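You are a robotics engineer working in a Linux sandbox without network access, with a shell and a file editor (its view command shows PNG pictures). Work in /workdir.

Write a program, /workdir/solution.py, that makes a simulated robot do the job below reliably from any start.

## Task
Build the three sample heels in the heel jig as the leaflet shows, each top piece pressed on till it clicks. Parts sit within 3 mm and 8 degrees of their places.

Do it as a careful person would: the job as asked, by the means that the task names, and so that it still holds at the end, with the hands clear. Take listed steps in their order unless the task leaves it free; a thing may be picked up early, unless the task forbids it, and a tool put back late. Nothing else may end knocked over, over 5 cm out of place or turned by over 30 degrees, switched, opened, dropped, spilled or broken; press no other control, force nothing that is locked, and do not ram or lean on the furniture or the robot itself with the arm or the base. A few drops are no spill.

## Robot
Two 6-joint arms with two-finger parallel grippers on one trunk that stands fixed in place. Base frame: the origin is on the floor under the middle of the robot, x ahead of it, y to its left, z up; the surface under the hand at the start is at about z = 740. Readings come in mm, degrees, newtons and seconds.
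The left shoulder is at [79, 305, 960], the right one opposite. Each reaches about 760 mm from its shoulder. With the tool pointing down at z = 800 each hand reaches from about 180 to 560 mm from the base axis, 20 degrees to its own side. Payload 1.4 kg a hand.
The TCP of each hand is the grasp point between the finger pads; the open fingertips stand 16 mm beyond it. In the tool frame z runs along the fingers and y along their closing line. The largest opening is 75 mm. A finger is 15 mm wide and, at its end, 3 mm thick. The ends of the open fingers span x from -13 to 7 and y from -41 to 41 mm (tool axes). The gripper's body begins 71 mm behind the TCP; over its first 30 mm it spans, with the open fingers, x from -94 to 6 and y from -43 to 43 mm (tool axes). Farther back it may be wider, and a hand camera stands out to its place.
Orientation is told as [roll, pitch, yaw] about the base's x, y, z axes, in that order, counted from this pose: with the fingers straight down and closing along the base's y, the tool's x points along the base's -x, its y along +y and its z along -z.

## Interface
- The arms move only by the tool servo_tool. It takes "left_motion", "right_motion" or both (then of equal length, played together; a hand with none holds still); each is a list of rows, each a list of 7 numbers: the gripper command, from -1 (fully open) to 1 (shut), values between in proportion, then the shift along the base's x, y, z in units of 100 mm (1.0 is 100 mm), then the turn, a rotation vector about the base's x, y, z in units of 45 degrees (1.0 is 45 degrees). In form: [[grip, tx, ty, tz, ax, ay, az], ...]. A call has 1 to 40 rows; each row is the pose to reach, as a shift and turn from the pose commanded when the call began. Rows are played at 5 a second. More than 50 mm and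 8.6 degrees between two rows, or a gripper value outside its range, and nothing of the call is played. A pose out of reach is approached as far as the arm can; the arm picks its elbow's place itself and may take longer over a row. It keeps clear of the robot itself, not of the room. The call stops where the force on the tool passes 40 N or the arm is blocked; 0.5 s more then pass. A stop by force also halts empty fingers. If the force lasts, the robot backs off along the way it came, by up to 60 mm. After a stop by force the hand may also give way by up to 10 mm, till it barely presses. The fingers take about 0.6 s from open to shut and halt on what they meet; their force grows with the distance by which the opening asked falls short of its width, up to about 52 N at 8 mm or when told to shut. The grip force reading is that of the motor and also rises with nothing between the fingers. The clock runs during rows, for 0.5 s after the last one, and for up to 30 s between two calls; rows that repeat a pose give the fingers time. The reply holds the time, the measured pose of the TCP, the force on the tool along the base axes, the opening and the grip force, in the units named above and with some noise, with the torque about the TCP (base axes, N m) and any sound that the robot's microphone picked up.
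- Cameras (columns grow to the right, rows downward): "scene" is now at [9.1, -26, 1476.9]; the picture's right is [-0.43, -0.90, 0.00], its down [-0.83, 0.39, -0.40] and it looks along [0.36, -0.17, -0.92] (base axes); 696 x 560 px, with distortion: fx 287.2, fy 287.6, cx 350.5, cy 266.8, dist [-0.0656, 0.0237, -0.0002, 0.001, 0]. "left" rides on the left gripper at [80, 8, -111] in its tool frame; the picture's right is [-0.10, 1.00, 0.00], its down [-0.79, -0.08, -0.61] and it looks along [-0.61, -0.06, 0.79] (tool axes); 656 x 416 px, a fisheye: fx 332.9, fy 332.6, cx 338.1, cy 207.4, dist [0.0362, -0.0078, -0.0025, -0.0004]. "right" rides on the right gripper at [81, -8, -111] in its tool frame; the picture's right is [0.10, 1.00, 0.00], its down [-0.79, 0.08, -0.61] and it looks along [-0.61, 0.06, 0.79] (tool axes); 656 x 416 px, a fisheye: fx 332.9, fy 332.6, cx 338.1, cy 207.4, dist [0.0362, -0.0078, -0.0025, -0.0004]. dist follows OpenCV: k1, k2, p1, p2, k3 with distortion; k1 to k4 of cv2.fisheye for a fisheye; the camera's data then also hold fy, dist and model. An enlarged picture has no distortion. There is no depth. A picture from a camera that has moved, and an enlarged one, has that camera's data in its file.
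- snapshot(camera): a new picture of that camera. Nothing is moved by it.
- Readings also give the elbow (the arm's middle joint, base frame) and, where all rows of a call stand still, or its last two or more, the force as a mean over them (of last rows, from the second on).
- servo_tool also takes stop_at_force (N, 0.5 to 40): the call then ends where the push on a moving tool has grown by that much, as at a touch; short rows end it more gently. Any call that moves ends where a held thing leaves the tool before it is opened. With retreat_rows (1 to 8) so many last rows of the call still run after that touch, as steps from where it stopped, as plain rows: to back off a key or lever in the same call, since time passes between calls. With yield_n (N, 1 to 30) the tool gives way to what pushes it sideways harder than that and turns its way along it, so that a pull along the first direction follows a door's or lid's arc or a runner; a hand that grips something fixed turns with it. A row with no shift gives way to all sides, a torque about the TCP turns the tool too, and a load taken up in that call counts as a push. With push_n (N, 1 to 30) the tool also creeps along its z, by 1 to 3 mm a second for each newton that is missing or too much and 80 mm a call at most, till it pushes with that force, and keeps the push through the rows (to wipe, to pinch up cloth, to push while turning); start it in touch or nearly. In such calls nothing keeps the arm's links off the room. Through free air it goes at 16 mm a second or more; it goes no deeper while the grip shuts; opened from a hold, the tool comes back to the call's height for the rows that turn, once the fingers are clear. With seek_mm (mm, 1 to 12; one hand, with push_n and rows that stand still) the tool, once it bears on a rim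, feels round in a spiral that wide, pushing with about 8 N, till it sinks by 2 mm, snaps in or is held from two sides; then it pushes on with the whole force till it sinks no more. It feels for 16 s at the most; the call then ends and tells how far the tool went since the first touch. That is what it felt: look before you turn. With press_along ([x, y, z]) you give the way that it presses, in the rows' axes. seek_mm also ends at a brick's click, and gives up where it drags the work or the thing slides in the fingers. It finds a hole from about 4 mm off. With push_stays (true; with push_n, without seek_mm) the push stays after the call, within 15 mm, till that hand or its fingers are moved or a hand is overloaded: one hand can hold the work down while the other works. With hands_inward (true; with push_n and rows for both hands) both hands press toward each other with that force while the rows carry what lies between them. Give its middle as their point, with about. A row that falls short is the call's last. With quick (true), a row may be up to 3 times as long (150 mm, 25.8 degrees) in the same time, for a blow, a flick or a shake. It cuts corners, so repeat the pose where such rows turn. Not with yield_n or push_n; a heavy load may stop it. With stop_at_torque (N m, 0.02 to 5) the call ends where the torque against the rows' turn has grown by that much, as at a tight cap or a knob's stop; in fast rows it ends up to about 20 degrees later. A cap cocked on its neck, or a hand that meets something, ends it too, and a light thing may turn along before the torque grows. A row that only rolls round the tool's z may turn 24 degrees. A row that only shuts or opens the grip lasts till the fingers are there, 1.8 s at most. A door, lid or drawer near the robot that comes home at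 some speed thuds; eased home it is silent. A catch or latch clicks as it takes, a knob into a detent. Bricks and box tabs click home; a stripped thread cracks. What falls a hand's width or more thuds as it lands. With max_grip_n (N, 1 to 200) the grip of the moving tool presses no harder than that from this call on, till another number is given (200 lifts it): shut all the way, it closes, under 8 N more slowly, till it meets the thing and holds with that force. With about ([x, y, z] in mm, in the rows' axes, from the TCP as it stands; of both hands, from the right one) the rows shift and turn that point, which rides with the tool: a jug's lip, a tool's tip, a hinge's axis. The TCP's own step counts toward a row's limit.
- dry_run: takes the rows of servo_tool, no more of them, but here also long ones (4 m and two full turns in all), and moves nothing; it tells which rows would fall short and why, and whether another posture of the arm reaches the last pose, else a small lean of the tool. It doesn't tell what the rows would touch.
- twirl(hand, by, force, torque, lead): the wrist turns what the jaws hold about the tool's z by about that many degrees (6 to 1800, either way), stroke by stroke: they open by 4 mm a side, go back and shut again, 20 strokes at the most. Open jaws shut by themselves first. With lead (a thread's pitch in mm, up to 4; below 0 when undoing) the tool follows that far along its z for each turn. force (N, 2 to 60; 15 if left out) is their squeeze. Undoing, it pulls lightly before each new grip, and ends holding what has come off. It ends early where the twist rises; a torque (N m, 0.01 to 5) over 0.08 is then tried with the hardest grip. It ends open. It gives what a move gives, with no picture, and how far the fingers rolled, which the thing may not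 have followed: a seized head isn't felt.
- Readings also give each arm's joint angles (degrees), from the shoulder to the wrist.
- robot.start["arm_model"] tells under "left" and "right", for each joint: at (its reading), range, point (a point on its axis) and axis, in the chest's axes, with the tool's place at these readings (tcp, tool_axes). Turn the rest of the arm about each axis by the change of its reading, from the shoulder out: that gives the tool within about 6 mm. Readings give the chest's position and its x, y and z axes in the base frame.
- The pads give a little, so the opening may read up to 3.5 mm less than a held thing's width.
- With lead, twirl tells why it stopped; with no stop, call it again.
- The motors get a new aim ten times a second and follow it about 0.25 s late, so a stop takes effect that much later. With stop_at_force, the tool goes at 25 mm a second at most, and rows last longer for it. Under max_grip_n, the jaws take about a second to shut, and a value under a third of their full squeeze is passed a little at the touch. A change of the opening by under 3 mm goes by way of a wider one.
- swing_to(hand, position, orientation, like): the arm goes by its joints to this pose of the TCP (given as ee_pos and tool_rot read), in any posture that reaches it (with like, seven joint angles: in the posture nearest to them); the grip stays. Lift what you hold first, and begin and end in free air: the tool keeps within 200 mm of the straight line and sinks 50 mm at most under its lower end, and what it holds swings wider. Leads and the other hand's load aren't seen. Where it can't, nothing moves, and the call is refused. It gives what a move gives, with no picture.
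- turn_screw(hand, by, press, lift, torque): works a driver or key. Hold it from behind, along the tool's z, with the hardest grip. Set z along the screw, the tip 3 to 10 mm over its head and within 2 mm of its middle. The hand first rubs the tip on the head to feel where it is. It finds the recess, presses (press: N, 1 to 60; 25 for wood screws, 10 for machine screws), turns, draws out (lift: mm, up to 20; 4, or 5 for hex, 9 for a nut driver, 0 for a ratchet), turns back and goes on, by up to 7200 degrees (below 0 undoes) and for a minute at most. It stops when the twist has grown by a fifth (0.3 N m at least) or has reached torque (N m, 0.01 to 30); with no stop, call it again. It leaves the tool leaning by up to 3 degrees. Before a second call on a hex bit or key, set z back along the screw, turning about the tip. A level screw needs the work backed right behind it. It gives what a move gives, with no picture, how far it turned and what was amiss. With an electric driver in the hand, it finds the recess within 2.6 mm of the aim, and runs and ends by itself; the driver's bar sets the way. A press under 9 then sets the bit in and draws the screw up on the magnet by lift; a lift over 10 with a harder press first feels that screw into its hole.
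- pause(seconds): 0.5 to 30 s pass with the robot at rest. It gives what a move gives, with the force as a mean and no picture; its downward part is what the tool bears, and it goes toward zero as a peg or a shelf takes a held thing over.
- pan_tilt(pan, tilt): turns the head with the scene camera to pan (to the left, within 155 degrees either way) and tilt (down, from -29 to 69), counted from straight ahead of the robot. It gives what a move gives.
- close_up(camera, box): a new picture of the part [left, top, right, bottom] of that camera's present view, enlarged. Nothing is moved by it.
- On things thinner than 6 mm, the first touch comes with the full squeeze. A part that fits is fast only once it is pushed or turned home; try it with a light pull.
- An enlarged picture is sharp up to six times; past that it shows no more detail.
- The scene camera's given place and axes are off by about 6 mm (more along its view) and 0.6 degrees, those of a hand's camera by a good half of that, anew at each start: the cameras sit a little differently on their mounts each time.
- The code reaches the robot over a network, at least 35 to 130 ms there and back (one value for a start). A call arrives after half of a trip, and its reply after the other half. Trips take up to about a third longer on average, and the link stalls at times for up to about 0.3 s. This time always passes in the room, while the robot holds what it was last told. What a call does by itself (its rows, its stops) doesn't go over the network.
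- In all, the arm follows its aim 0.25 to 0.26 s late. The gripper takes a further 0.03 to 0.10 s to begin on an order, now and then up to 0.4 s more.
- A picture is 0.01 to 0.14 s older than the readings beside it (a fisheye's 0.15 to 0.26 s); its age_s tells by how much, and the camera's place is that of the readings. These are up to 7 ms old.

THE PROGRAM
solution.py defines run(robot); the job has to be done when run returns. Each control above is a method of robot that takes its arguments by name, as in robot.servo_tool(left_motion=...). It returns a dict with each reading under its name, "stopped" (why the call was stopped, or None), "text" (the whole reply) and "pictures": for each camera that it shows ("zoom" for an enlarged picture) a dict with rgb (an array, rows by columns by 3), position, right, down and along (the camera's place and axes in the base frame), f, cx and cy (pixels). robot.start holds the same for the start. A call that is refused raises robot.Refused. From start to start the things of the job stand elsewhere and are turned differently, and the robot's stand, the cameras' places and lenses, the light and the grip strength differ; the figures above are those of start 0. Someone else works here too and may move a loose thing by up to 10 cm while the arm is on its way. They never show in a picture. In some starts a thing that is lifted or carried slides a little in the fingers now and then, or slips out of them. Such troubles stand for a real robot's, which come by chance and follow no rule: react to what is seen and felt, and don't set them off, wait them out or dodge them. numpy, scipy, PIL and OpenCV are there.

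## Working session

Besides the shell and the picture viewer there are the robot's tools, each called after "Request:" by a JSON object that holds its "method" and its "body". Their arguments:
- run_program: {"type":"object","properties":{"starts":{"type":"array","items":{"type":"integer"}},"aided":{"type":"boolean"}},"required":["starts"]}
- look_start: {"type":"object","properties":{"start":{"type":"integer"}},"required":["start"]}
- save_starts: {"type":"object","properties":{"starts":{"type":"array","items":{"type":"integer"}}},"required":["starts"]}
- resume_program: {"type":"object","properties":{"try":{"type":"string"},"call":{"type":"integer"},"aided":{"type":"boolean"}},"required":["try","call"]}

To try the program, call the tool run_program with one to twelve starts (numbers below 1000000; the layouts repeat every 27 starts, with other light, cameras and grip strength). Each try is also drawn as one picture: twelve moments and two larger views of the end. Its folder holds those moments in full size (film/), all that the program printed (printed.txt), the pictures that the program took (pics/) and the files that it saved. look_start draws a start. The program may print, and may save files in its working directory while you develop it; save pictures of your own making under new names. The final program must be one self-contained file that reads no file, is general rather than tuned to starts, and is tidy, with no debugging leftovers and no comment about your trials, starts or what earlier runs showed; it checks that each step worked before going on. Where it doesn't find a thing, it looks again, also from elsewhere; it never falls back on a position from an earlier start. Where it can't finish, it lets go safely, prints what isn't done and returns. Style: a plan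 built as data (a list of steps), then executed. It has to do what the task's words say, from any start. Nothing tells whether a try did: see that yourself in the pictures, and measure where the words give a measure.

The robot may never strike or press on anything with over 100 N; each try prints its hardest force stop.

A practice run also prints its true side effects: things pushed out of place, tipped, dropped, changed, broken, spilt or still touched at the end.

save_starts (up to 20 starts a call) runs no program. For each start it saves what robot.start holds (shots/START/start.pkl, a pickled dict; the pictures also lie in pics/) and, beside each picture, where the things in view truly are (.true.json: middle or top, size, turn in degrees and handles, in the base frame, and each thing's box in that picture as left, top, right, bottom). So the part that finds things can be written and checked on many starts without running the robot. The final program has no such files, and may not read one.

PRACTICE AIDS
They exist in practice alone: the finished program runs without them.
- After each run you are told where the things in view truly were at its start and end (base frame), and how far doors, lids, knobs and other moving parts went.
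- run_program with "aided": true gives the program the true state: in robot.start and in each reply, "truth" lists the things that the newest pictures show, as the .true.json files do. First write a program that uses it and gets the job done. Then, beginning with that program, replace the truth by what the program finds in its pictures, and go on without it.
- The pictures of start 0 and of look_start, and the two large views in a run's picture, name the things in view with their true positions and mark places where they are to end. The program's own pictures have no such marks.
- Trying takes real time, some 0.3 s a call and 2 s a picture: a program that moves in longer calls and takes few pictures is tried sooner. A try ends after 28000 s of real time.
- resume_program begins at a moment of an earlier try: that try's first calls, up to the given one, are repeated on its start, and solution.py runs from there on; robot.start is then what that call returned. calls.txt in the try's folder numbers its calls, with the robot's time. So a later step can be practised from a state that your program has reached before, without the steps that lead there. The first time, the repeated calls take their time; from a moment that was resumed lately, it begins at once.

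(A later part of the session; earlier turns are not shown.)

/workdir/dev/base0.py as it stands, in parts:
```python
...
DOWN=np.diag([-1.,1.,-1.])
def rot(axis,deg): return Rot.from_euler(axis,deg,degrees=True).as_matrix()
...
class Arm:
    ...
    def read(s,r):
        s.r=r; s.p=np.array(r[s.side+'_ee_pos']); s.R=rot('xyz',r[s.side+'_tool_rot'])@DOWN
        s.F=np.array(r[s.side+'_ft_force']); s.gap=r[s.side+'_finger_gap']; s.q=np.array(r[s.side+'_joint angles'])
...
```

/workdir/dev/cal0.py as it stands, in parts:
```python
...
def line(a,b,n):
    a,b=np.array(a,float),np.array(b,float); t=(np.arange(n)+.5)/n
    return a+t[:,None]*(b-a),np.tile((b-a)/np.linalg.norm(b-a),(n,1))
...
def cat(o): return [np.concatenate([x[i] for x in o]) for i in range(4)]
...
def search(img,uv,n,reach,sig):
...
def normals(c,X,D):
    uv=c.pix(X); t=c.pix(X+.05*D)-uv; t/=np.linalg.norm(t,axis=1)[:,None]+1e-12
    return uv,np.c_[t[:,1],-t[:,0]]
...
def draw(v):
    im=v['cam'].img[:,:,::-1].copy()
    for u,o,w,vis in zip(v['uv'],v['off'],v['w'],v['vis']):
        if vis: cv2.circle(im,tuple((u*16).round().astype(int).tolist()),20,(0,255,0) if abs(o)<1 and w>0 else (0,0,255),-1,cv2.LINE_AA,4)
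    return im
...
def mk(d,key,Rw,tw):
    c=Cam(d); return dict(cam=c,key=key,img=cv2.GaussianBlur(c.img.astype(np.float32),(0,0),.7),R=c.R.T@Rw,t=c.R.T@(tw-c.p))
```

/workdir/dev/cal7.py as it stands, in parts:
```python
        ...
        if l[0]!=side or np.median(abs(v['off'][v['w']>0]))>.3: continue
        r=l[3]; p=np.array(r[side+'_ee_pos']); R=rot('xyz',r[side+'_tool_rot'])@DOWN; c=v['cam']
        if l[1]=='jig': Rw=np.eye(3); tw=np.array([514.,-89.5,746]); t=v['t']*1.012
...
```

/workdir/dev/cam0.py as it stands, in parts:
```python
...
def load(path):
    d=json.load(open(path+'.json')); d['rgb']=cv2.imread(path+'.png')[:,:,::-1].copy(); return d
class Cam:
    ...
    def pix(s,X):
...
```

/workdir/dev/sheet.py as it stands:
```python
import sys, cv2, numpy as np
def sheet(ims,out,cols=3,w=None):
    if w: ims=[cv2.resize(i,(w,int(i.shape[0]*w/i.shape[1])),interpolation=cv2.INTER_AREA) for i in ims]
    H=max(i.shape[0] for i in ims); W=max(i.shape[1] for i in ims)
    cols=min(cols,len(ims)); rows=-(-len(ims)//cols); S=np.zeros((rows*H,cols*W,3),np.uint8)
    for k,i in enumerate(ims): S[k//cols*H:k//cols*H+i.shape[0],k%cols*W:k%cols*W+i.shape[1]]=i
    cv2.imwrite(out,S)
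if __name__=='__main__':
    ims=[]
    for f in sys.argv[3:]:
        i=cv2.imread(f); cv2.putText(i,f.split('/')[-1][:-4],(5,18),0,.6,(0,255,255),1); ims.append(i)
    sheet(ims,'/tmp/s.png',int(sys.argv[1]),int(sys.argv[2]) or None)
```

```bash
cd /workdir/dev; python3 - <<'E'
import pickle
L=pickle.load(open('/workdir/runs/006_start0/log.pkl','rb'))
print(L[0][3].keys(),L[1][3].keys(),L[0][3]['text'])
E
cat > /tmp/p.py <<'E'
s=open('cal7.py').read()
s=s.replace("r=l[3]; p=np.array(r[side+'_ee_pos']); R=rot('xyz',r[side+'_tool_rot'])@DOWN; c=v['cam']","""c=v['cam']; f=L[34]; c0=Cam(f[4]); R0=rot('xyz',f[3]['right_tool_rot'])@DOWN; mR=R0.T@c0.R; mp=R0.T@(c0.p-f[3]['right_ee_pos'])
        if side=='left':
            d=pickle.load(open('/workdir/shots/0/start.pkl','rb')); c0=Cam(d['pictures']['left']); R0=rot('xyz',d['left_tool_rot'])@DOWN; mR=R0.T@c0.R; mp=R0.T@(c0.p-d['left_ee_pos'])
        R=c.R@mR.T; p=c.p-R@mp""")
open('cal7.py','w').write(s)
E
python3 /tmp/p.py; python3 cal7.py 2>&1 | grep -v -i warn
```

```text
dict_keys(['stopped', 'text', 'taken', 'truth', 'pictures']) dict_keys(['stopped', 'text', '3.34 times; it has an f, cx and cy of its own', 'truth', 'pictures']) taken
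right [ 0.24  3.   -4.83  5.11 -1.19 -3.06  3.24 -0.08  2.4 ]
[[ -0.3   2.    0.    0.3   0.1   0.4]
 [ -6.4   4.   -0.4   0.3   0.4   0.5]
 [ -6.2   4.8  -1.4   0.2   0.5   0.6]
 [  0.6  -9.    1.5  -0.5  -0.1   0.1]
 [ -5.3 -12.3  -0.   -0.4  -0.2  -0.2]
 [ -0.3  -6.2  -0.9  -0.2  -0.3   0.8]
 [  0.7  -1.9   0.6  -0.2  -0.9  -0.3]
 [  0.4  -2.1  -0.7  -0.2  -0.4  -0.2]
 [ -2.5   2.4  -1.2   0.1  -0.4  -0.1]
 [ -3.3   2.9  -0.3   0.4  -0.1   0.6]
 [ -1.9   3.6  -1.    0.   -0.3  -0.3]
 [ -2.7   0.5  -1.5   0.2  -0.    0.5]
 [ -1.8   1.5   0.5  -0.1  -0.1   0.2]
 [  1.3  -1.7   0.   -0.    0.   -0.2]
 [  1.6  -1.7  -0.2  -0.   -0.   -0.2]
 [ -0.5   2.9  -0.1   0.3  -0.1   0.2]
 [ -1.3   0.1   0.4   0.4  -0.1  -0.1]
 [ -1.4   0.    0.3   0.4   0.   -0.1]
 [  0.3  -2.    1.6   0.1   0.1  -0.1]
 [  0.4  -2.    1.7   0.1   0.1  -0.2]]
tcp err [[3.0, -4.0, 2.0], [1.0, -5.0, 3.0], [-1.0, -4.0, -6.0], [-2.0, -5.0, -6.0], [-2.0, -5.0, -6.0], [-1.0, -4.0, -5.0], [-3.0, -4.0, -1.0]]
left [ 0.91  0.31  0.43 -0.89 -1.48  1.53 -0.02 -6.92  1.03]
[[-1.2 -2.1  0.8 -0.2  0.6  0.1]
 [ 0.2  1.8 -0.7 -0.3  0.2 -0.3]
 [ 0.1  2.8 -0.5  0.3 -0.3  0.5]
 [-0.2  3.6 -1.2  0.4  0.1  0.6]
 [-0.6 -0.2 -0.5  0.1 -0.1  0.3]
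 [ 0.3 -1.7 -0.5 -0.5 -0.3 -0.9]
 [ 0.  -0.2  0.5 -0.4 -0.1  0.1]
 [-0.5 -1.2  0.5  0.2 -0.   0.4]
 [-0.5 -1.3  0.5  0.1  0.3 -0.2]
 [ 0.5 -2.   1.3  0.2  0.4 -0. ]]
tcp err [[1.0, 1.0, -3.0], [2.0, 4.0, -4.0], [3.0, 3.0, -5.0], [3.0, 4.0, -5.0]]
```

```bash
cd /workdir/dev; cat > /tmp/m.py <<'E'
import sys; sys.path.insert(0,'/workdir/dev')
from cam0 import *
np.set_printoptions(precision=2,suppress=True,linewidth=200)
def feat(c):
    l=np.log(c+6.); return np.stack([l[...,0]-l[...,1],l[...,2]-l[...,1],l.mean(-1)],-1)
D={}
for s in range(20):
    d=pickle.load(open(f'/workdir/shots/{s}/start.pkl','rb'))
    for cam in('scene','left','right'):
        im=d['pictures'][cam]['rgb'].astype(float); F=feat(im); b=F[...,1]-F[...,0]
        m=(b>.25)&(F[...,2]>4); tab=np.median(F[m],0); D.setdefault(('table',cam=='scene'),[]).append(tab)
        for t in json.load(open(f'/workdir/shots/{s}/pics/000_{cam}.true.json'))['things']:
            if 'box' not in t or t['name'] in('leaflet','parts bin'): continue
            x0,y0,x1,y1=t['box']
            if min(x1-x0,y1-y0)<(15 if cam=='scene' else 28): continue
            w,h=x1-x0,y1-y0; f=np.median(F[y0+h//4:y1-h//4,x0+w//4:x1-w//4].reshape(-1,3),0)
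            D.setdefault((t['name']+(str(t['size'][0]) if 'top' in t['name'] else ''),cam=='scene'),[]).append(f-tab)
for k in sorted(D):
    a=np.array(D[k]); print(k,len(a),np.median(a,0),np.percentile(a,4,0),np.percentile(a,96,0))
E
python3 /tmp/m.py
```

```text
('high heel seat', False) 31 [nan nan nan] [nan nan nan] [nan nan nan]
('high heel seat', True) 19 [nan nan nan] [nan nan nan] [nan nan nan]
('large lift', False) 77 [nan nan nan] [nan nan nan] [nan nan nan]
('large lift', True) 56 [nan nan nan] [nan nan nan] [nan nan nan]
('low heel seat', False) 35 [nan nan nan] [nan nan nan] [nan nan nan]
('low heel seat', True) 20 [nan nan nan] [nan nan nan] [nan nan nan]
('medium heel seat', False) 33 [nan nan nan] [nan nan nan] [nan nan nan]
('medium heel seat', True) 18 [nan nan nan] [nan nan nan] [nan nan nan]
('middling lift', False) 69 [nan nan nan] [nan nan nan] [nan nan nan]
('middling lift', True) 50 [nan nan nan] [nan nan nan] [nan nan nan]
('small lift', False) 46 [nan nan nan] [nan nan nan] [nan nan nan]
('small lift', True) 35 [nan nan nan] [nan nan nan] [nan nan nan]
('table', False) 40 [nan nan nan] [nan nan nan] [nan nan nan]
('table', True) 20 [nan nan nan] [nan nan nan] [nan nan nan]
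('tiny lift', False) 13 [nan nan nan] [nan nan nan] [nan nan nan]
('tiny lift', True) 17 [nan nan nan] [nan nan nan] [nan nan nan]
('top piece38.0', False) 16 [ 0.68 -0.82 -0.17] [ 0.64 -0.89 -0.28] [ 0.73 -0.79  0.34]
('top piece38.0', True) 18 [nan nan nan] [nan nan nan] [nan nan nan]
('top piece42.0', False) 19 [nan nan nan] [nan nan nan] [nan nan nan]
('top piece42.0', True) 16 [nan nan nan] [nan nan nan] [nan nan nan]
('top piece45.0', False) 15 [nan nan nan] [nan nan nan] [nan nan nan]
('top piece45.0', True) 17 [ 0.16 -0.12 -0.68] [ 0.14 -0.14 -0.75] [ 0.17 -0.1  -0.61]
numpy/_core/fromnumeric.py:3860: RuntimeWarning: Mean of empty slice.
  return _methods._mean(a, axis=axis, dtype=dtype,
numpy/_core/_methods.py:136: RuntimeWarning: invalid value encountered in divide
  ret = um.true_divide(
```

```bash
cd /workdir/dev; python3 - <<'E'
s=open('/tmp/m.py').read()
s=s.replace("m=(b>.25)&(F[...,2]>4); tab=np.median(F[m],0); D.setdefault(('table',cam=='scene'),[]).append(tab)","pass")
s=s.replace("            D.setdefault((t['name']","""            r=F[max(0,y0-8):y1+8,max(0,x0-8):x1+8].reshape(-1,3); bb=r[:,1]-r[:,0]; tab=np.median(r[bb>np.percentile(bb,70)],0)
            if tab[1]-tab[0]<.12: continue
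            D.setdefault(('table',cam=='scene'),[]).append(tab)
            D.setdefault((t['name']""").replace("percentile(a,4,0)","percentile(a,7,0)").replace("percentile(a,96,0)","percentile(a,93,0)")
s+="\na=np.array(D['table',True]+D['table',False]); print(np.percentile(a[:,1]-a[:,0],[0,1,5,50,95,100]))"
open('/tmp/m.py','w').write(s)
E
python3 /tmp/m.py
```

```text
numpy/_core/fromnumeric.py:3860: RuntimeWarning: Mean of empty slice.
  return _methods._mean(a, axis=axis, dtype=dtype,
numpy/_core/_methods.py:136: RuntimeWarning: invalid value encountered in divide
  ret = um.true_divide(
Traceback (most recent call last):
  File "/tmp/m.py", line 17, in <module>
    r=F[max(0,y0-8):y1+8,max(0,x0-8):x1+8].reshape(-1,3); bb=r[:,1]-r[:,0]; tab=np.median(r[bb>np.percentile(bb,70)],0)
                                                                                               ~~~~~~~~~~~~~^^^^^^^
IndexError: index -1 is out of bounds for axis 0 with size 0
```

```bash
cd /workdir/dev; sed -i 's/            if min(x1-x0,y1-y0)/            if min(x0,y0)<0 or x1>=im.shape[1] or y1>=im.shape[0] or min(x1-x0,y1-y0)/' /tmp/m.py; python3 /tmp/m.py 2>&1 | tail -30
```

```text
('high heel seat', False) 25 [ 0.6  -0.64 -0.07] [ 0.55 -0.79 -0.13] [ 0.66 -0.58 -0.01]
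('high heel seat', True) 19 [ 0.61 -0.65 -0.07] [ 0.59 -0.79 -0.11] [ 0.66 -0.57 -0.02]
('large lift', False) 63 [ 0.31 -0.46  0.28] [ 0.29 -0.48  0.22] [ 0.32 -0.44  0.32]
('large lift', True) 56 [ 0.31 -0.46  0.28] [ 0.29 -0.48  0.21] [ 0.33 -0.44  0.32]
('low heel seat', False) 28 [ 0.15 -0.13 -0.59] [ 0.13 -0.14 -0.73] [ 0.17 -0.11 -0.46]
('low heel seat', True) 20 [ 0.16 -0.14 -0.63] [ 0.15 -0.15 -0.74] [ 0.17 -0.12 -0.52]
('medium heel seat', False) 28 [ 0.13 -0.12  0.02] [ 0.11 -0.12 -0.05] [ 0.14 -0.09  0.06]
('medium heel seat', True) 18 [ 0.13 -0.11  0.01] [ 0.12 -0.13 -0.05] [ 0.14 -0.1   0.02]
('middling lift', False) 63 [ 0.46 -0.34 -0.45] [ 0.42 -0.39 -0.52] [ 0.49 -0.3  -0.41]
('middling lift', True) 50 [ 0.48 -0.37 -0.48] [ 0.43 -0.39 -0.53] [ 0.5  -0.31 -0.42]
('small lift', False) 41 [ 0.2  -0.29  0.47] [ 0.19 -0.31  0.43] [ 0.22 -0.28  0.53]
('small lift', True) 35 [ 0.21 -0.29  0.48] [ 0.19 -0.3   0.44] [ 0.22 -0.28  0.52]
('table', False) 308 [-0.12  0.12  4.7 ] [-0.16  0.08  4.39] [-0.08  0.17  4.89]
('table', True) 266 [-0.13  0.13  4.66] [-0.15  0.09  4.51] [-0.1   0.18  4.91]
('tiny lift', False) 11 [ 0.89 -0.21 -0.39] [ 0.8  -0.23 -0.43] [ 0.92 -0.19 -0.35]
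('tiny lift', True) 17 [ 0.89 -0.21 -0.4 ] [ 0.82 -0.22 -0.49] [ 0.92 -0.2  -0.38]
('top piece38.0', False) 16 [ 0.66 -0.81 -0.09] [ 0.65 -0.85 -0.17] [ 0.68 -0.78 -0.04]
('top piece38.0', True) 18 [ 0.67 -0.82 -0.08] [ 0.65 -0.83 -0.13] [ 0.68 -0.81 -0.03]
('top piece42.0', False) 19 [ 0.13 -0.12  0.04] [ 0.12 -0.12 -0.02] [ 0.15 -0.1   0.09]
('top piece42.0', True) 16 [ 0.13 -0.12  0.03] [ 0.12 -0.13 -0.03] [ 0.15 -0.11  0.07]
('top piece45.0', False) 14 [ 0.15 -0.12 -0.66] [ 0.14 -0.13 -0.7 ] [ 0.17 -0.11 -0.62]
('top piece45.0', True) 17 [ 0.15 -0.12 -0.68] [ 0.14 -0.14 -0.71] [ 0.16 -0.11 -0.63]
[0.12 0.13 0.15 0.25 0.33 0.41]
```

```bash
cd /workdir/dev; cat > cal8.py <<'E'
from cal0 import *
L=pickle.load(open('/workdir/runs/006_start0/log.pkl','rb'))
par=dict(xf=-7,xk=-19.5,zk=2.5,dk=0,xu=-36,du=0,t0=2.5,t1=6.5,x1=6,z1=-6,t2=24,x2=10.5,d1=0,d2=0,cx=0,cy=0,cz=2.4)
def L1(a,b,n,trim=.12): 
    a,b=np.array(a,float),np.array(b,float); P,D=line(a+trim*(b-a),b-trim*(b-a),n); return (P,D,np.full(n,True),np.ones(n))
def model(g,p,eye):
    o=[]
    for s in(-1,1):
        q=lambda x,y,z:np.array([x,s*(g/2+y),z])-[p['cx'],p['cy'],p['cz']]
        a=[L1(q(4,0,16),q(p['xf'],0,16),8),L1(q(p['xf'],0,16),q(p['xk'],p['dk'],p['zk']),10),L1(q(p['xk'],p['dk'],p['zk']),q(p['xu'],p['du'],-24),14)]
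        if s*eye[1]+8>g/2: a=[(x[0],x[1],~x[2],x[3]) for x in a]
        o+=a+[L1(q(4,p['t0'],16),q(p['x1'],p['t1'],p['z1']),12),L1(q(p['x1'],p['t1'],p['z1']),q(p['x2'],p['t2'],-40),14)]
    return o
V=[]
for i in range(34,45,2):
    l=L[i]; r=l[3]; p=np.array(r['right_ee_pos']); R=rot('xyz',r['right_tool_rot'])@DOWN
    v=mk(l[4],l[2],R,p); V.append(v)
R0=V[0]['R']; t0=np.mean([v['t'] for v in V],0)
from scipy.spatial.transform import Rotation as Rot
R0=Rot.from_matrix([v['R'] for v in V]).mean().as_matrix()
print('mount',-t0@R0,R0)
free=[k for k in par if k not in('d1','d2')]
for sig in(12,8,6,4,3,2,2,1.5):
    D=[]
    for v in V:
        eye=-t0@R0; P,T,vis,w=cat(model(v['key'],par,eye)); uv,n=normals(v['cam'],P@R0.T+t0,T@R0.T); off,g=search(v['img'],uv,n,int(3*sig),sig)
        v.update(uv=uv,n=n,tg=uv+off[:,None]*n,w=vis*np.sqrt(g/(g+4)),off=off,vis=vis)
    x0=np.array([par[k] for k in free],float)
    def res(x):
        p=dict(par,**dict(zip(free,x)))
        return np.r_[np.concatenate([((v['cam'].pix(cat(model(v['key'],p,eye))[0]@R0.T+t0)-v['tg'])*v['n']).sum(1)*v['w'] for v in V]),(x-x0)*.3]
    par.update(zip(free,least_squares(res,x0,loss='cauchy',f_scale=sig/2).x))
print({k:round(float(v),2) for k,v in par.items()})
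sheet([draw(V[i])[180:] for i in(0,2,5)],'/tmp/s.png',3)
E
python3 cal8.py
```

```text
mount [  79.78   -8.1  -110.9 ] [[ 0.1   1.    0.  ]
 [-0.79  0.08 -0.61]
 [-0.61  0.06  0.79]]
{'xf': -6.7, 'xk': -20.03, 'zk': 2.1, 'dk': 0.14, 'xu': -43.46, 'du': 1.7, 't0': 2.97, 't1': 9.39, 'x1': 4.86, 'z1': -22.1, 't2': 12.0, 'x2': 18.27, 'd1': 0.0, 'd2': 0.0, 'cx': 0.59, 'cy': 0.15, 'cz': 1.59}
```

View /tmp/s.png

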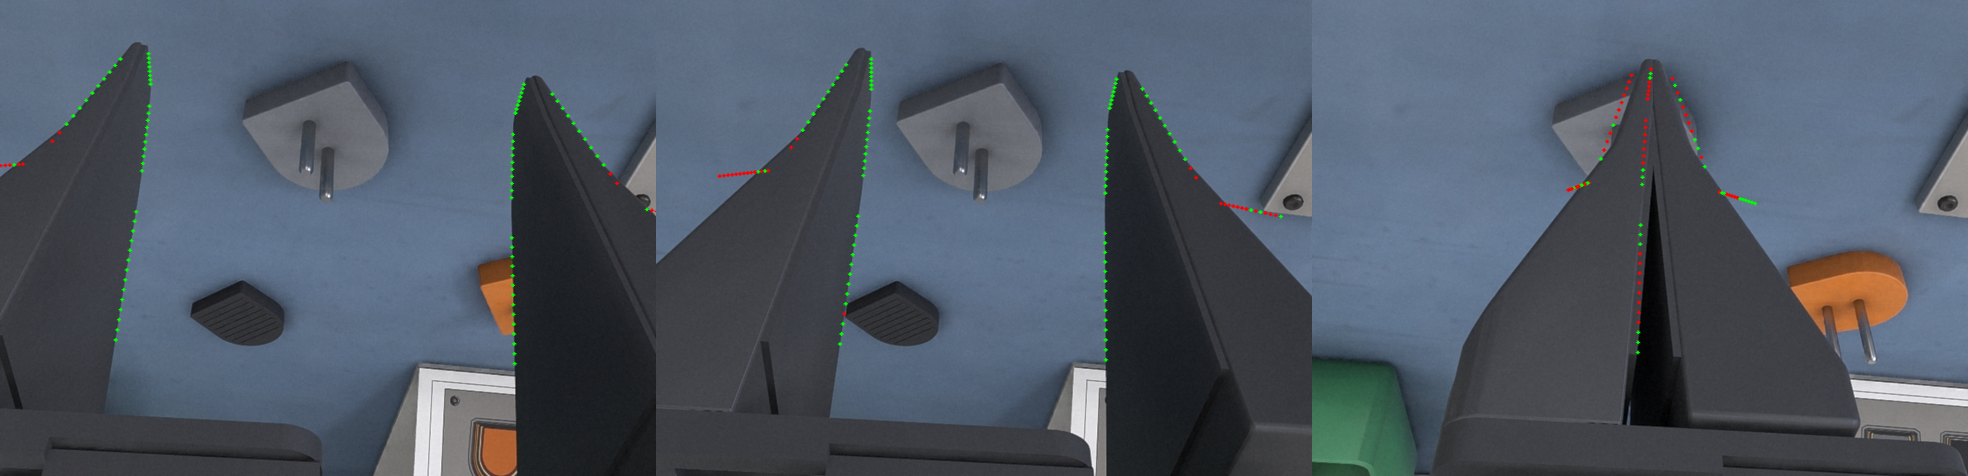

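```bash
cd /workdir; ls; ls dev runs runs/006_start0 | head -80; wc -l dev/*.py; cat dev/base0.py
```

```text
dev
pics
runs
shots
solution.py
start0
dev:
base0.py
cal0.py
cal1.py
cal2.py
cal3.py
cal4.py
cal5.py
cal6.py
cal7.py
cal8.py
cam0.py
kin.py
sheet.py

runs:
002_start0
003_start0
004_start0
005_start0
006_start0

runs/006_start0:
calls.txt
film
film.png
log.pkl
pics
printed.txt
solution.py
   45 dev/base0.py
   99 dev/cal0.py
   31 dev/cal1.py
   27 dev/cal2.py
   31 dev/cal3.py
   49 dev/cal4.py
   17 dev/cal5.py
   22 dev/cal6.py
   24 dev/cal7.py
   34 dev/cal8.py
   23 dev/cam0.py
   35 dev/kin.py
   12 dev/sheet.py
  449 total
import numpy as np, pickle, time, os
from scipy.spatial.transform import Rotation as Rot
np.set_printoptions(precision=2,suppress=True,linewidth=200)
DOWN=np.diag([-1.,1.,-1.])
def rot(axis,deg): return Rot.from_euler(axis,deg,degrees=True).as_matrix()
def toolR(yaw,tilt,roll=0): return rot('z',yaw)@rot('y',-tilt)@rot('x',roll)@DOWN
def rv(R): return np.degrees(Rot.from_matrix(R).as_rotvec())
def ex(v): return Rot.from_rotvec(np.radians(v)).as_matrix()
class Arm:
    def __init__(s,robot,side):
        s.robot=robot; s.side=side; s.read(robot.start); s.cp=s.p.copy(); s.cR=s.R.copy(); s.g=-1
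    def read(s,r):
        s.r=r; s.p=np.array(r[s.side+'_ee_pos']); s.R=rot('xyz',r[s.side+'_tool_rot'])@DOWN
        s.F=np.array(r[s.side+'_ft_force']); s.gap=r[s.side+'_finger_gap']; s.q=np.array(r[s.side+'_joint angles'])
    def play(s,rows,**k):
        r=s.robot.servo_tool(**{s.side+'_motion':[[float(s.g),*map(float,np.array(d)/100),*map(float,np.array(w)/45)] for d,w in rows]},**k)
        s.cp=s.cp+rows[-1][0]; s.cR=ex(rows[-1][1])@s.cR
        s.read(r)
        if r['stopped']: print('STOP',r['stopped'])
        return r
    def go(s,p,R=None,step=30,hold=1,**k):
        d=np.array(p)-s.cp; w=rv(R@s.cR.T) if R is not None else np.zeros(3)
        n=int(max(1,np.ceil(np.linalg.norm(d)/step),np.ceil(np.linalg.norm(w)/7)))
        return s.play([(d*min(1,i/n),w*min(1,i/n)) for i in range(1,n+1+hold)],**k)
    def show(s,tag=''):
        print(tag,'t',s.r['t'],'p',s.p,'p-c',s.p-s.cp,'rot',rv(s.R@s.cR.T),'F',s.F,'gap',s.gap,'q',s.q)
UP,FORE,LINK=264.0,252.2,74.0
TOOL=np.array([44.0,0,166.3])
def basep(side): return np.array([60,300. if side=='left' else -300.,960])
def ik(side,p,R):
    W=p-R@TOOL-basep(side)
    az=np.arctan2(W[1],W[0]); r=np.array([np.cos(az),np.sin(az),0]); n=np.array([-r[1],r[0],0])
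    z=R[:,2]; d=z-(z@n)*n; d/=np.linalg.norm(d)
    J=W-LINK*d; a,b=J@r-20,J[2]; L=np.hypot(a,b)
    if L>516: return None
    al=np.arccos((UP**2+L*L-FORE**2)/(2*UP*L)); be=np.arccos((FORE**2+L*L-UP**2)/(2*FORE*L))
    e=np.arctan2(b,a); dd=np.arctan2(d[2],d@r); a5=np.cross(d,n)
    return np.degrees([az,np.pi/2-e-al,al+be,e-be-dd,np.arcsin(z@n),np.arctan2(R[:,1]@a5,-R[:,0]@a5)])
def fk(side,q):
    R=rot('z',q[0]); p=basep(side)+R@[20,0,0]
    R=R@rot('y',q[1]); p=p+R@[0,0,UP]
    R=R@rot('y',q[2]); p=p+R@[0,0,FORE]
    R=R@rot('y',q[3]); p=p+R@[0,0,LINK]
    R=R@rot('x',-q[4])@rot("z",q[5])
    return p+R@TOOL,R
```

```bash
cd /workdir; cat dev/cam0.py dev/cal0.py dev/sheet.py; cat solution.py
```

```text
import numpy as np, cv2, json, pickle
def load(path):
    d=json.load(open(path+'.json')); d['rgb']=cv2.imread(path+'.png')[:,:,::-1].copy(); return d
class Cam:
    def __init__(s,d):
        s.d=d; s.img=d['rgb']; s.p=np.array(d['position'],float)
        u,_,vt=np.linalg.svd(np.array([d['right'],d['down'],d['along']],float).T); s.R=u@vt
        s.f=np.array([d['f'],d.get('fy',d['f'])]); s.c=np.array([d['cx'],d['cy']]); s.model=d.get('model'); s.k=d.get('dist')
    def pix(s,X):
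        x=X[...,:2]/np.maximum(X[...,2:],1e-6)
        if s.model=='fisheye':
            r=np.linalg.norm(X[...,:2],axis=-1,keepdims=True)+1e-9; t=np.arctan2(r,X[...,2:]); k=s.k
            x=X[...,:2]/r*t*(1+t*t*(k[0]+t*t*(k[1]+t*t*(k[2]+t*t*k[3]))))
        elif s.model:
            k=s.k; a,b=x[...,0],x[...,1]; r2=a*a+b*b; g=1+r2*(k[0]+r2*(k[1]+r2*k[4]))
            x=np.stack([a*g+2*k[2]*a*b+k[3]*(r2+2*a*a),b*g+k[2]*(r2+2*b*b)+2*k[3]*a*b],-1)
        return x*s.f+s.c
    def project(s,P): return s.pix((np.asarray(P)-s.p)@s.R)
    def rect(s,x0,x1,y0,y1,z,ppm):
        xs=np.arange(x1,x0,-1/ppm); ys=np.arange(y1,y0,-1/ppm)
        P=np.stack([*np.meshgrid(xs,ys,indexing='ij'),np.full((len(xs),len(ys)),z)],-1)
        uv=s.project(P).astype(np.float32)
        return cv2.remap(s.img,uv[...,0],uv[...,1],cv2.INTER_CUBIC)
from cam0 import *; from base0 import rot,ex,rv,DOWN
from scipy.optimize import least_squares
from sheet import sheet
def seg(a,b,step=2.,trim=.5):
    a,b=np.array(a,float),np.array(b,float); L=np.linalg.norm(b-a); return a,b,L
def line(a,b,n):
    a,b=np.array(a,float),np.array(b,float); t=(np.arange(n)+.5)/n
    return a+t[:,None]*(b-a),np.tile((b-a)/np.linalg.norm(b-a),(n,1))
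def outline(L,W,tap,a,n=1):
    # origin: flat end middle. CCW
    t=np.linspace(-np.pi/2,np.pi/2,36*n); P=np.c_[L-a+a*np.cos(t),W/2*np.sin(t)]; D=np.c_[-a*np.sin(t),W/2*np.cos(t)]; D/=np.linalg.norm(D,axis=1)[:,None]
    wf=W/2-tap
    e=lambda x:wf+tap*x/(L-a)
    parts=[(P,D),line([L-a,W/2],[3,e(3)],12*n),line([0,wf-3],[0,-wf+3],20*n),line([3,-e(3)],[L-a,-W/2],12*n)]
    return np.vstack([p[0] for p in parts]),np.vstack([p[1] for p in parts])
def prism(P,D,z0,z1,b,eye,draft=0,b0=None):
    N=np.c_[D[:,1],-D[:,0]]; D3=np.c_[D,0*D[:,0]]
    h=((eye[:2]-P)*N).sum(1); out=[]
    v=np.c_[h,eye[2]-z1+0*h]; v/=np.linalg.norm(v,axis=1)[:,None]
    m=np.where((h>0)[:,None],[.707,.707],np.c_[v[:,1],-v[:,0]])
    out.append((np.c_[P+N*((b*(m[:,0]-1))-draft)[:,None],z1+b*(m[:,1]-1)],D3,(h<0)|(v[:,0]>.2),np.where(h>0,.5,1)))
    b0=b if b0 is None else b0
    m=np.c_[v[:,1],-v[:,0]]
    out.append((np.c_[P+N*(b0*(m[:,0]-1))[:,None],z0+b0*(m[:,1]+1)],D3,v[:,0]>.2,np.ones(len(h))))
    return out
def circle(c,r,z,n=16):
    t=np.arange(n)*2*np.pi/n
    return (np.c_[c[0]+r*np.cos(t),c[1]+r*np.sin(t),z+0*t],np.c_[-np.sin(t),np.cos(t),0*t],np.ones(n,bool),np.ones(n))
def pin(c,r,z0,z1,eye,ch):
    u=eye[:2]-c; u=u/np.linalg.norm(u); s=np.array([-u[1],u[0]]); out=[]
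    for k in(-1,1):
        P,D=line([*(c+k*r*s),z0+1],[*(c+k*r*s),z1-ch-.5],10); out.append((P,D,np.ones(10,bool),np.ones(10)))
    t=np.linspace(-1.2,1.2,7); n=np.cos(t)[:,None]*u+np.sin(t)[:,None]*s
    out.append((np.c_[c+r*n,z0+0*t],np.c_[-n[:,1],n[:,0],0*t],np.ones(7,bool),np.ones(7)))
    t=np.linspace(-.5,.5,3); n=-np.cos(t)[:,None]*u+np.sin(t)[:,None]*s
    out.append((np.c_[c+(r-ch)*n,z1+0*t],np.c_[-n[:,1],n[:,0],0*t],np.ones(3,bool),np.ones(3)))
    return out
def cat(o): return [np.concatenate([x[i] for x in o]) for i in range(4)]
def samp(img,uv): uv=uv.astype(np.float32); return cv2.remap(img,uv[...,0],uv[...,1],cv2.INTER_LINEAR,borderMode=cv2.BORDER_REPLICATE)
def search(img,uv,n,reach,sig):
    s=np.arange(-reach-2,reach+3.); t=np.c_[-n[:,1],n[:,0]]
    G=uv[:,None]+s[None,:,None]*n[:,None]
    pr=sum(samp(img,G+k*t[:,None]) for k in(-1.5,0,1.5))/3
    g=np.linalg.norm(pr[:,2:]-pr[:,:-2],axis=2)/2
    a,b,c=g[:,:-2],g[:,1:-1],g[:,2:]; pk=(b>a)&(b>=c)&(b>1.5)
    off=s[2:-2]+np.where(pk,.5*(a-c)/np.minimum(a-2*b+c,-1e-6),0)
    sc=pk*np.sqrt(b)*np.exp(-.5*(off/sig)**2); k=sc.argmax(1); i=np.arange(len(k))
    return off[i,k],np.where(pk[i,k],b[i,k],0)
def normals(c,X,D):
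    uv=c.pix(X); t=c.pix(X+.05*D)-uv; t/=np.linalg.norm(t,axis=1)[:,None]+1e-12
    return uv,np.c_[t[:,1],-t[:,0]]
def bundle(views,model,par,free,sched,prior={}):
    # views: dict(cam,R,t,key)
    for sig in sched:
        for v in views:
            eye=-v['t']@v['R']; P,D,vis,w=cat(model(v['key'],par,eye)); uv,n=normals(v['cam'],P@v['R'].T+v['t'],D@v['R'].T)
            off,g=search(v['img'],uv,n,int(3*sig),sig); H,W=v['img'].shape[:2]
            vis=vis&(uv>4).all(1)&(uv[:,0]<W-4)&(uv[:,1]<H-4)
            if 'mask' in v: vis&=samp(v['mask'],uv[:,None])[:,0]<.5
            v.update(eye=eye,uv=uv,n=n,tg=uv+off[:,None]*n,w=vis*w*np.sqrt(g/(g+4)),off=off,vis=vis)
        def unp(x):
            p=dict(par); p.update({k:x[i] for i,k in enumerate(free)}); return p,x[len(free):].reshape(-1,6)
        def res1(v,p,d):
            P=cat(model(v['key'],p,v['eye']))[0]
            return ((v['cam'].pix(P@(v['R']@ex(d[3:])).T+v['t']+d[:3])-v['tg'])*v['n']).sum(1)*v['w']
        def res(x):
            p,d=unp(x); return np.concatenate([res1(v,p,d[i]) for i,v in enumerate(views)]+[[(p[k]-m)/s for k,(m,s) in prior.items()]])
        x=np.r_[[par[k] for k in free],np.zeros(6*len(views))]
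        for it in range(3):
            r=res(x); J=np.zeros((len(r),len(x))); p,d=unp(x); o=0
            for i in range(len(free)): y=x.copy(); y[i]+=1e-3; J[:,i]=(res(y)-r)/1e-3
            for i,v in enumerate(views):
                n=len(v['w'])
                for j in range(6): e=d[i].copy(); e[j]+=1e-3; J[o:o+n,len(free)+6*i+j]=(res1(v,p,e)-r[o:o+n])/1e-3
                o+=n
            w=1/(1+(r/(sig*.5))**2); w[o:]=1
            x=x-np.linalg.solve((J.T*w)@J+np.eye(len(x))*.02*sig**2,(J.T*w)@r)
        p,d=unp(x); par.update(p)
        for i,v in enumerate(views): v['R']=v['R']@ex(d[i][3:]); v['t']=v['t']+d[i][:3]
    return par
def draw(v):
    im=v['cam'].img[:,:,::-1].copy()
    for u,o,w,vis in zip(v['uv'],v['off'],v['w'],v['vis']):
        if vis: cv2.circle(im,tuple((u*16).round().astype(int).tolist()),20,(0,255,0) if abs(o)<1 and w>0 else (0,0,255),-1,cv2.LINE_AA,4)
    return im
def coarse(v,model,par,rng=110):
    P,D,vis,w=cat(model(v['key'],par,-v['t']@v['R'])); uv,n=normals(v['cam'],P@v['R'].T+v['t'],D@v['R'].T)
    im=cv2.GaussianBlur(v['img'],(0,0),1.5); gx=cv2.Sobel(im,-1,1,0)/8; gy=cv2.Sobel(im,-1,0,1)/8
    S=np.zeros((2*rng+1,2*rng+1)); maps=[]
    for k in range(12):
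        c,s=np.cos(k*np.pi/12),np.sin(k*np.pi/12); a=np.linalg.norm(c*gx+s*gy,axis=2); b=np.linalg.norm(-s*gx+c*gy,axis=2)
        m=np.clip(a-2*b,0,None); m=(m/(m+2)).astype(np.float32); maps.append(np.pad(cv2.GaussianBlur(cv2.dilate(m,np.ones((5,5))),(0,0),3),rng))
    for u,nn,ok in zip(uv.round().astype(int),n,vis):
        if ok and 0<=u[0]<im.shape[1] and 0<=u[1]<im.shape[0]: S+=maps[int(round(np.arctan2(nn[1],nn[0])/np.pi*12))%12][u[1]:u[1]+2*rng+1,u[0]:u[0]+2*rng+1]
    dy,dx=np.array(np.unravel_index(S.argmax(),S.shape))-rng
    c=v['cam']; u=uv[vis].mean(0); a=np.r_[(u-c.c)/c.f,1]; b=np.r_[(u+[dx,dy]-c.c)/c.f,1]; w=np.cross(a,b)/np.linalg.norm(a)/np.linalg.norm(b)
    Q=ex(np.degrees(w)); v['R']=Q@v['R']; v['t']=Q@v['t']
def mk(d,key,Rw,tw):
    c=Cam(d); return dict(cam=c,key=key,img=cv2.GaussianBlur(c.img.astype(np.float32),(0,0),.7),R=c.R.T@Rw,t=c.R.T@(tw-c.p))
import sys, cv2, numpy as np
def sheet(ims,out,cols=3,w=None):
    if w: ims=[cv2.resize(i,(w,int(i.shape[0]*w/i.shape[1])),interpolation=cv2.INTER_AREA) for i in ims]
    H=max(i.shape[0] for i in ims); W=max(i.shape[1] for i in ims)
    cols=min(cols,len(ims)); rows=-(-len(ims)//cols); S=np.zeros((rows*H,cols*W,3),np.uint8)
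    for k,i in enumerate(ims): S[k//cols*H:k//cols*H+i.shape[0],k%cols*W:k%cols*W+i.shape[1]]=i
    cv2.imwrite(out,S)
if __name__=='__main__':
    ims=[]
    for f in sys.argv[3:]:
        i=cv2.imread(f); cv2.putText(i,f.split('/')[-1][:-4],(5,18),0,.6,(0,255,255),1); ims.append(i)
    sheet(ims,'/tmp/s.png',int(sys.argv[1]),int(sys.argv[2]) or None)
import numpy as np, pickle, time, os
from scipy.spatial.transform import Rotation as Rot
np.set_printoptions(precision=2,suppress=True,linewidth=200)
DOWN=np.diag([-1.,1.,-1.])
def rot(axis,deg): return Rot.from_euler(axis,deg,degrees=True).as_matrix()
def toolR(yaw,tilt,roll=0): return rot('z',yaw)@rot('y',-tilt)@rot('x',roll)@DOWN
def rv(R): return np.degrees(Rot.from_matrix(R).as_rotvec())
def ex(v): return Rot.from_rotvec(np.radians(v)).as_matrix()
class Arm:
    def __init__(s,robot,side):
        s.robot=robot; s.side=side; s.read(robot.start); s.cp=s.p.copy(); s.cR=s.R.copy(); s.g=-1
    def read(s,r):
        s.r=r; s.p=np.array(r[s.side+'_ee_pos']); s.R=rot('xyz',r[s.side+'_tool_rot'])@DOWN
        s.F=np.array(r[s.side+'_ft_force']); s.gap=r[s.side+'_finger_gap']; s.q=np.array(r[s.side+'_joint angles'])
    def play(s,rows,**k):
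        r=s.robot.servo_tool(**{s.side+'_motion':[[float(s.g),*map(float,np.array(d)/100),*map(float,np.array(w)/45)] for d,w in rows]},**k)
        s.cp=s.cp+rows[-1][0]; s.cR=ex(rows[-1][1])@s.cR
        s.read(r)
        if r['stopped']: print('STOP',r['stopped'])
        return r
    def go(s,p,R=None,step=30,hold=1,**k):
        d=np.array(p)-s.cp; w=rv(R@s.cR.T) if R is not None else np.zeros(3)
        n=int(max(1,np.ceil(np.linalg.norm(d)/step),np.ceil(np.linalg.norm(w)/7)))
        return s.play([(d*min(1,i/n),w*min(1,i/n)) for i in range(1,n+1+hold)],**k)
    def show(s,tag=''):
        print(tag,'t',s.r['t'],'p',s.p,'p-c',s.p-s.cp,'rot',rv(s.R@s.cR.T),'F',s.F,'gap',s.gap,'q',s.q)
UP,FORE,LINK=264.0,252.2,74.0
TOOL=np.array([44.0,0,166.3])
def basep(side): return np.array([60,300. if side=='left' else -300.,960])
def ik(side,p,R):
    W=p-R@TOOL-basep(side)
    az=np.arctan2(W[1],W[0]); r=np.array([np.cos(az),np.sin(az),0]); n=np.array([-r[1],r[0],0])
    z=R[:,2]; d=z-(z@n)*n; d/=np.linalg.norm(d)
    J=W-LINK*d; a,b=J@r-20,J[2]; L=np.hypot(a,b)
    if L>516: return None
    al=np.arccos((UP**2+L*L-FORE**2)/(2*UP*L)); be=np.arccos((FORE**2+L*L-UP**2)/(2*FORE*L))
    e=np.arctan2(b,a); dd=np.arctan2(d[2],d@r); a5=np.cross(d,n)
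    return np.degrees([az,np.pi/2-e-al,al+be,e-be-dd,np.arcsin(z@n),np.arctan2(R[:,1]@a5,-R[:,0]@a5)])
def fk(side,q):
    R=rot('z',q[0]); p=basep(side)+R@[20,0,0]
    R=R@rot('y',q[1]); p=p+R@[0,0,UP]
    R=R@rot('y',q[2]); p=p+R@[0,0,FORE]
    R=R@rot('y',q[3]); p=p+R@[0,0,LINK]
    R=R@rot('x',-q[4])@rot("z",q[5])
    return p+R@TOOL,R
def load(path):
    d=json.load(open(path+'.json')); d['rgb']=cv2.imread(path+'.png')[:,:,::-1].copy(); return d
class Cam:
    def __init__(s,d):
        s.d=d; s.img=d['rgb']; s.p=np.array(d['position'],float)
        u,_,vt=np.linalg.svd(np.array([d['right'],d['down'],d['along']],float).T); s.R=u@vt
        s.f=np.array([d['f'],d.get('fy',d['f'])]); s.c=np.array([d['cx'],d['cy']]); s.model=d.get('model'); s.k=d.get('dist')
    def pix(s,X):
        x=X[...,:2]/np.maximum(X[...,2:],1e-6)
        if s.model=='fisheye':
            r=np.linalg.norm(X[...,:2],axis=-1,keepdims=True)+1e-9; t=np.arctan2(r,X[...,2:]); k=s.k
            x=X[...,:2]/r*t*(1+t*t*(k[0]+t*t*(k[1]+t*t*(k[2]+t*t*k[3]))))
        elif s.model:
            k=s.k; a,b=x[...,0],x[...,1]; r2=a*a+b*b; g=1+r2*(k[0]+r2*(k[1]+r2*k[4]))
            x=np.stack([a*g+2*k[2]*a*b+k[3]*(r2+2*a*a),b*g+k[2]*(r2+2*b*b)+2*k[3]*a*b],-1)
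        return x*s.f+s.c
    def project(s,P): return s.pix((np.asarray(P)-s.p)@s.R)
    def rect(s,x0,x1,y0,y1,z,ppm):
        xs=np.arange(x1,x0,-1/ppm); ys=np.arange(y1,y0,-1/ppm)
        P=np.stack([*np.meshgrid(xs,ys,indexing='ij'),np.full((len(xs),len(ys)),z)],-1)
        uv=s.project(P).astype(np.float32)
        return cv2.remap(s.img,uv[...,0],uv[...,1],cv2.INTER_CUBIC)
def run(robot):
    T=robot.start['truth']
    arms={s:Arm(robot,s) for s in ('left','right')}
    log=[]
    def shots(a,maxd=290):
        r=robot.snapshot(camera=a.side); c=Cam(r['pictures'][a.side]); log.append((a.side,'raw',None,r,c.d))
        things=[(t['name'],np.array(t['centre']),t,42) for t in T]+[('jig',np.array([521,y,748.]),None,70) for y in (-4,-88,-172)]
        for n,P,t,rad in things:
            uv=c.project(P); d=np.linalg.norm(P-c.p)
            if d>maxd or not(130<uv[0]<530 and 40<uv[1]<290): continue
            if uv[1]>150 and not 270<uv[0]<390: continue
            h=max(55,rad*333/d+20)
            b=[uv[0]-h,uv[1]-h*.63,uv[0]+h,uv[1]+h*.63]
            b=[int(np.clip(v,0,m)) for v,m in zip(b,(656,416,656,416))]
            r=robot.close_up(camera=a.side,box=b); log.append((a.side,n,t,r,r['pictures']['zoom']))
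    a=arms['right']
    for p,y,t in [([370,-200,815],0,0),([390,-40,830],40,0),([352,-365,815],-30,0),([418,-500,815],-40,0),([490,-383,840],0,15),([560,-400,840],-10,30),([580,-245,850],0,30),([560,-100,820],20,25),([520,-172,810],0,20),([520,-88,810],0,25),([480,-120,850],50,8),([470,-200,850],-40,5)]:
        a.go(np.array([a.cp[0],a.cp[1],870.]),hold=0); a.go([p[0],p[1],870],toolR(y,t),hold=0); a.go(p,hold=3); shots(a)
    a.go([400,-400,900],toolR(0,10))
    for g in (-1,-.6,-.3,0,.5,1):
        a.g=g; a.go(a.cp,hold=5); r=robot.close_up(camera='right',box=[200,100,470,320]); log.append(('right','fingers',a.gap,a.r,r['pictures']['zoom']))
        r=robot.snapshot(camera='right'); log.append(('right','fingersraw',a.gap,a.r,r['pictures']['right']))
    a=arms['left']
    for p,y,t in [([304,116,815],0,0),([439,197,815],-20,0),([510,195,840],0,15),([520,85,820],-20,20),([490,110,850],-70,5),([520,0,820],0,28)]:
        a.go(np.array([a.cp[0],a.cp[1],870.]),hold=0); a.go([p[0],p[1],870],toolR(y,t),hold=0); a.go(p,hold=3); shots(a)
    pickle.dump(log,open('log.pkl','wb')); print(len(log))
```

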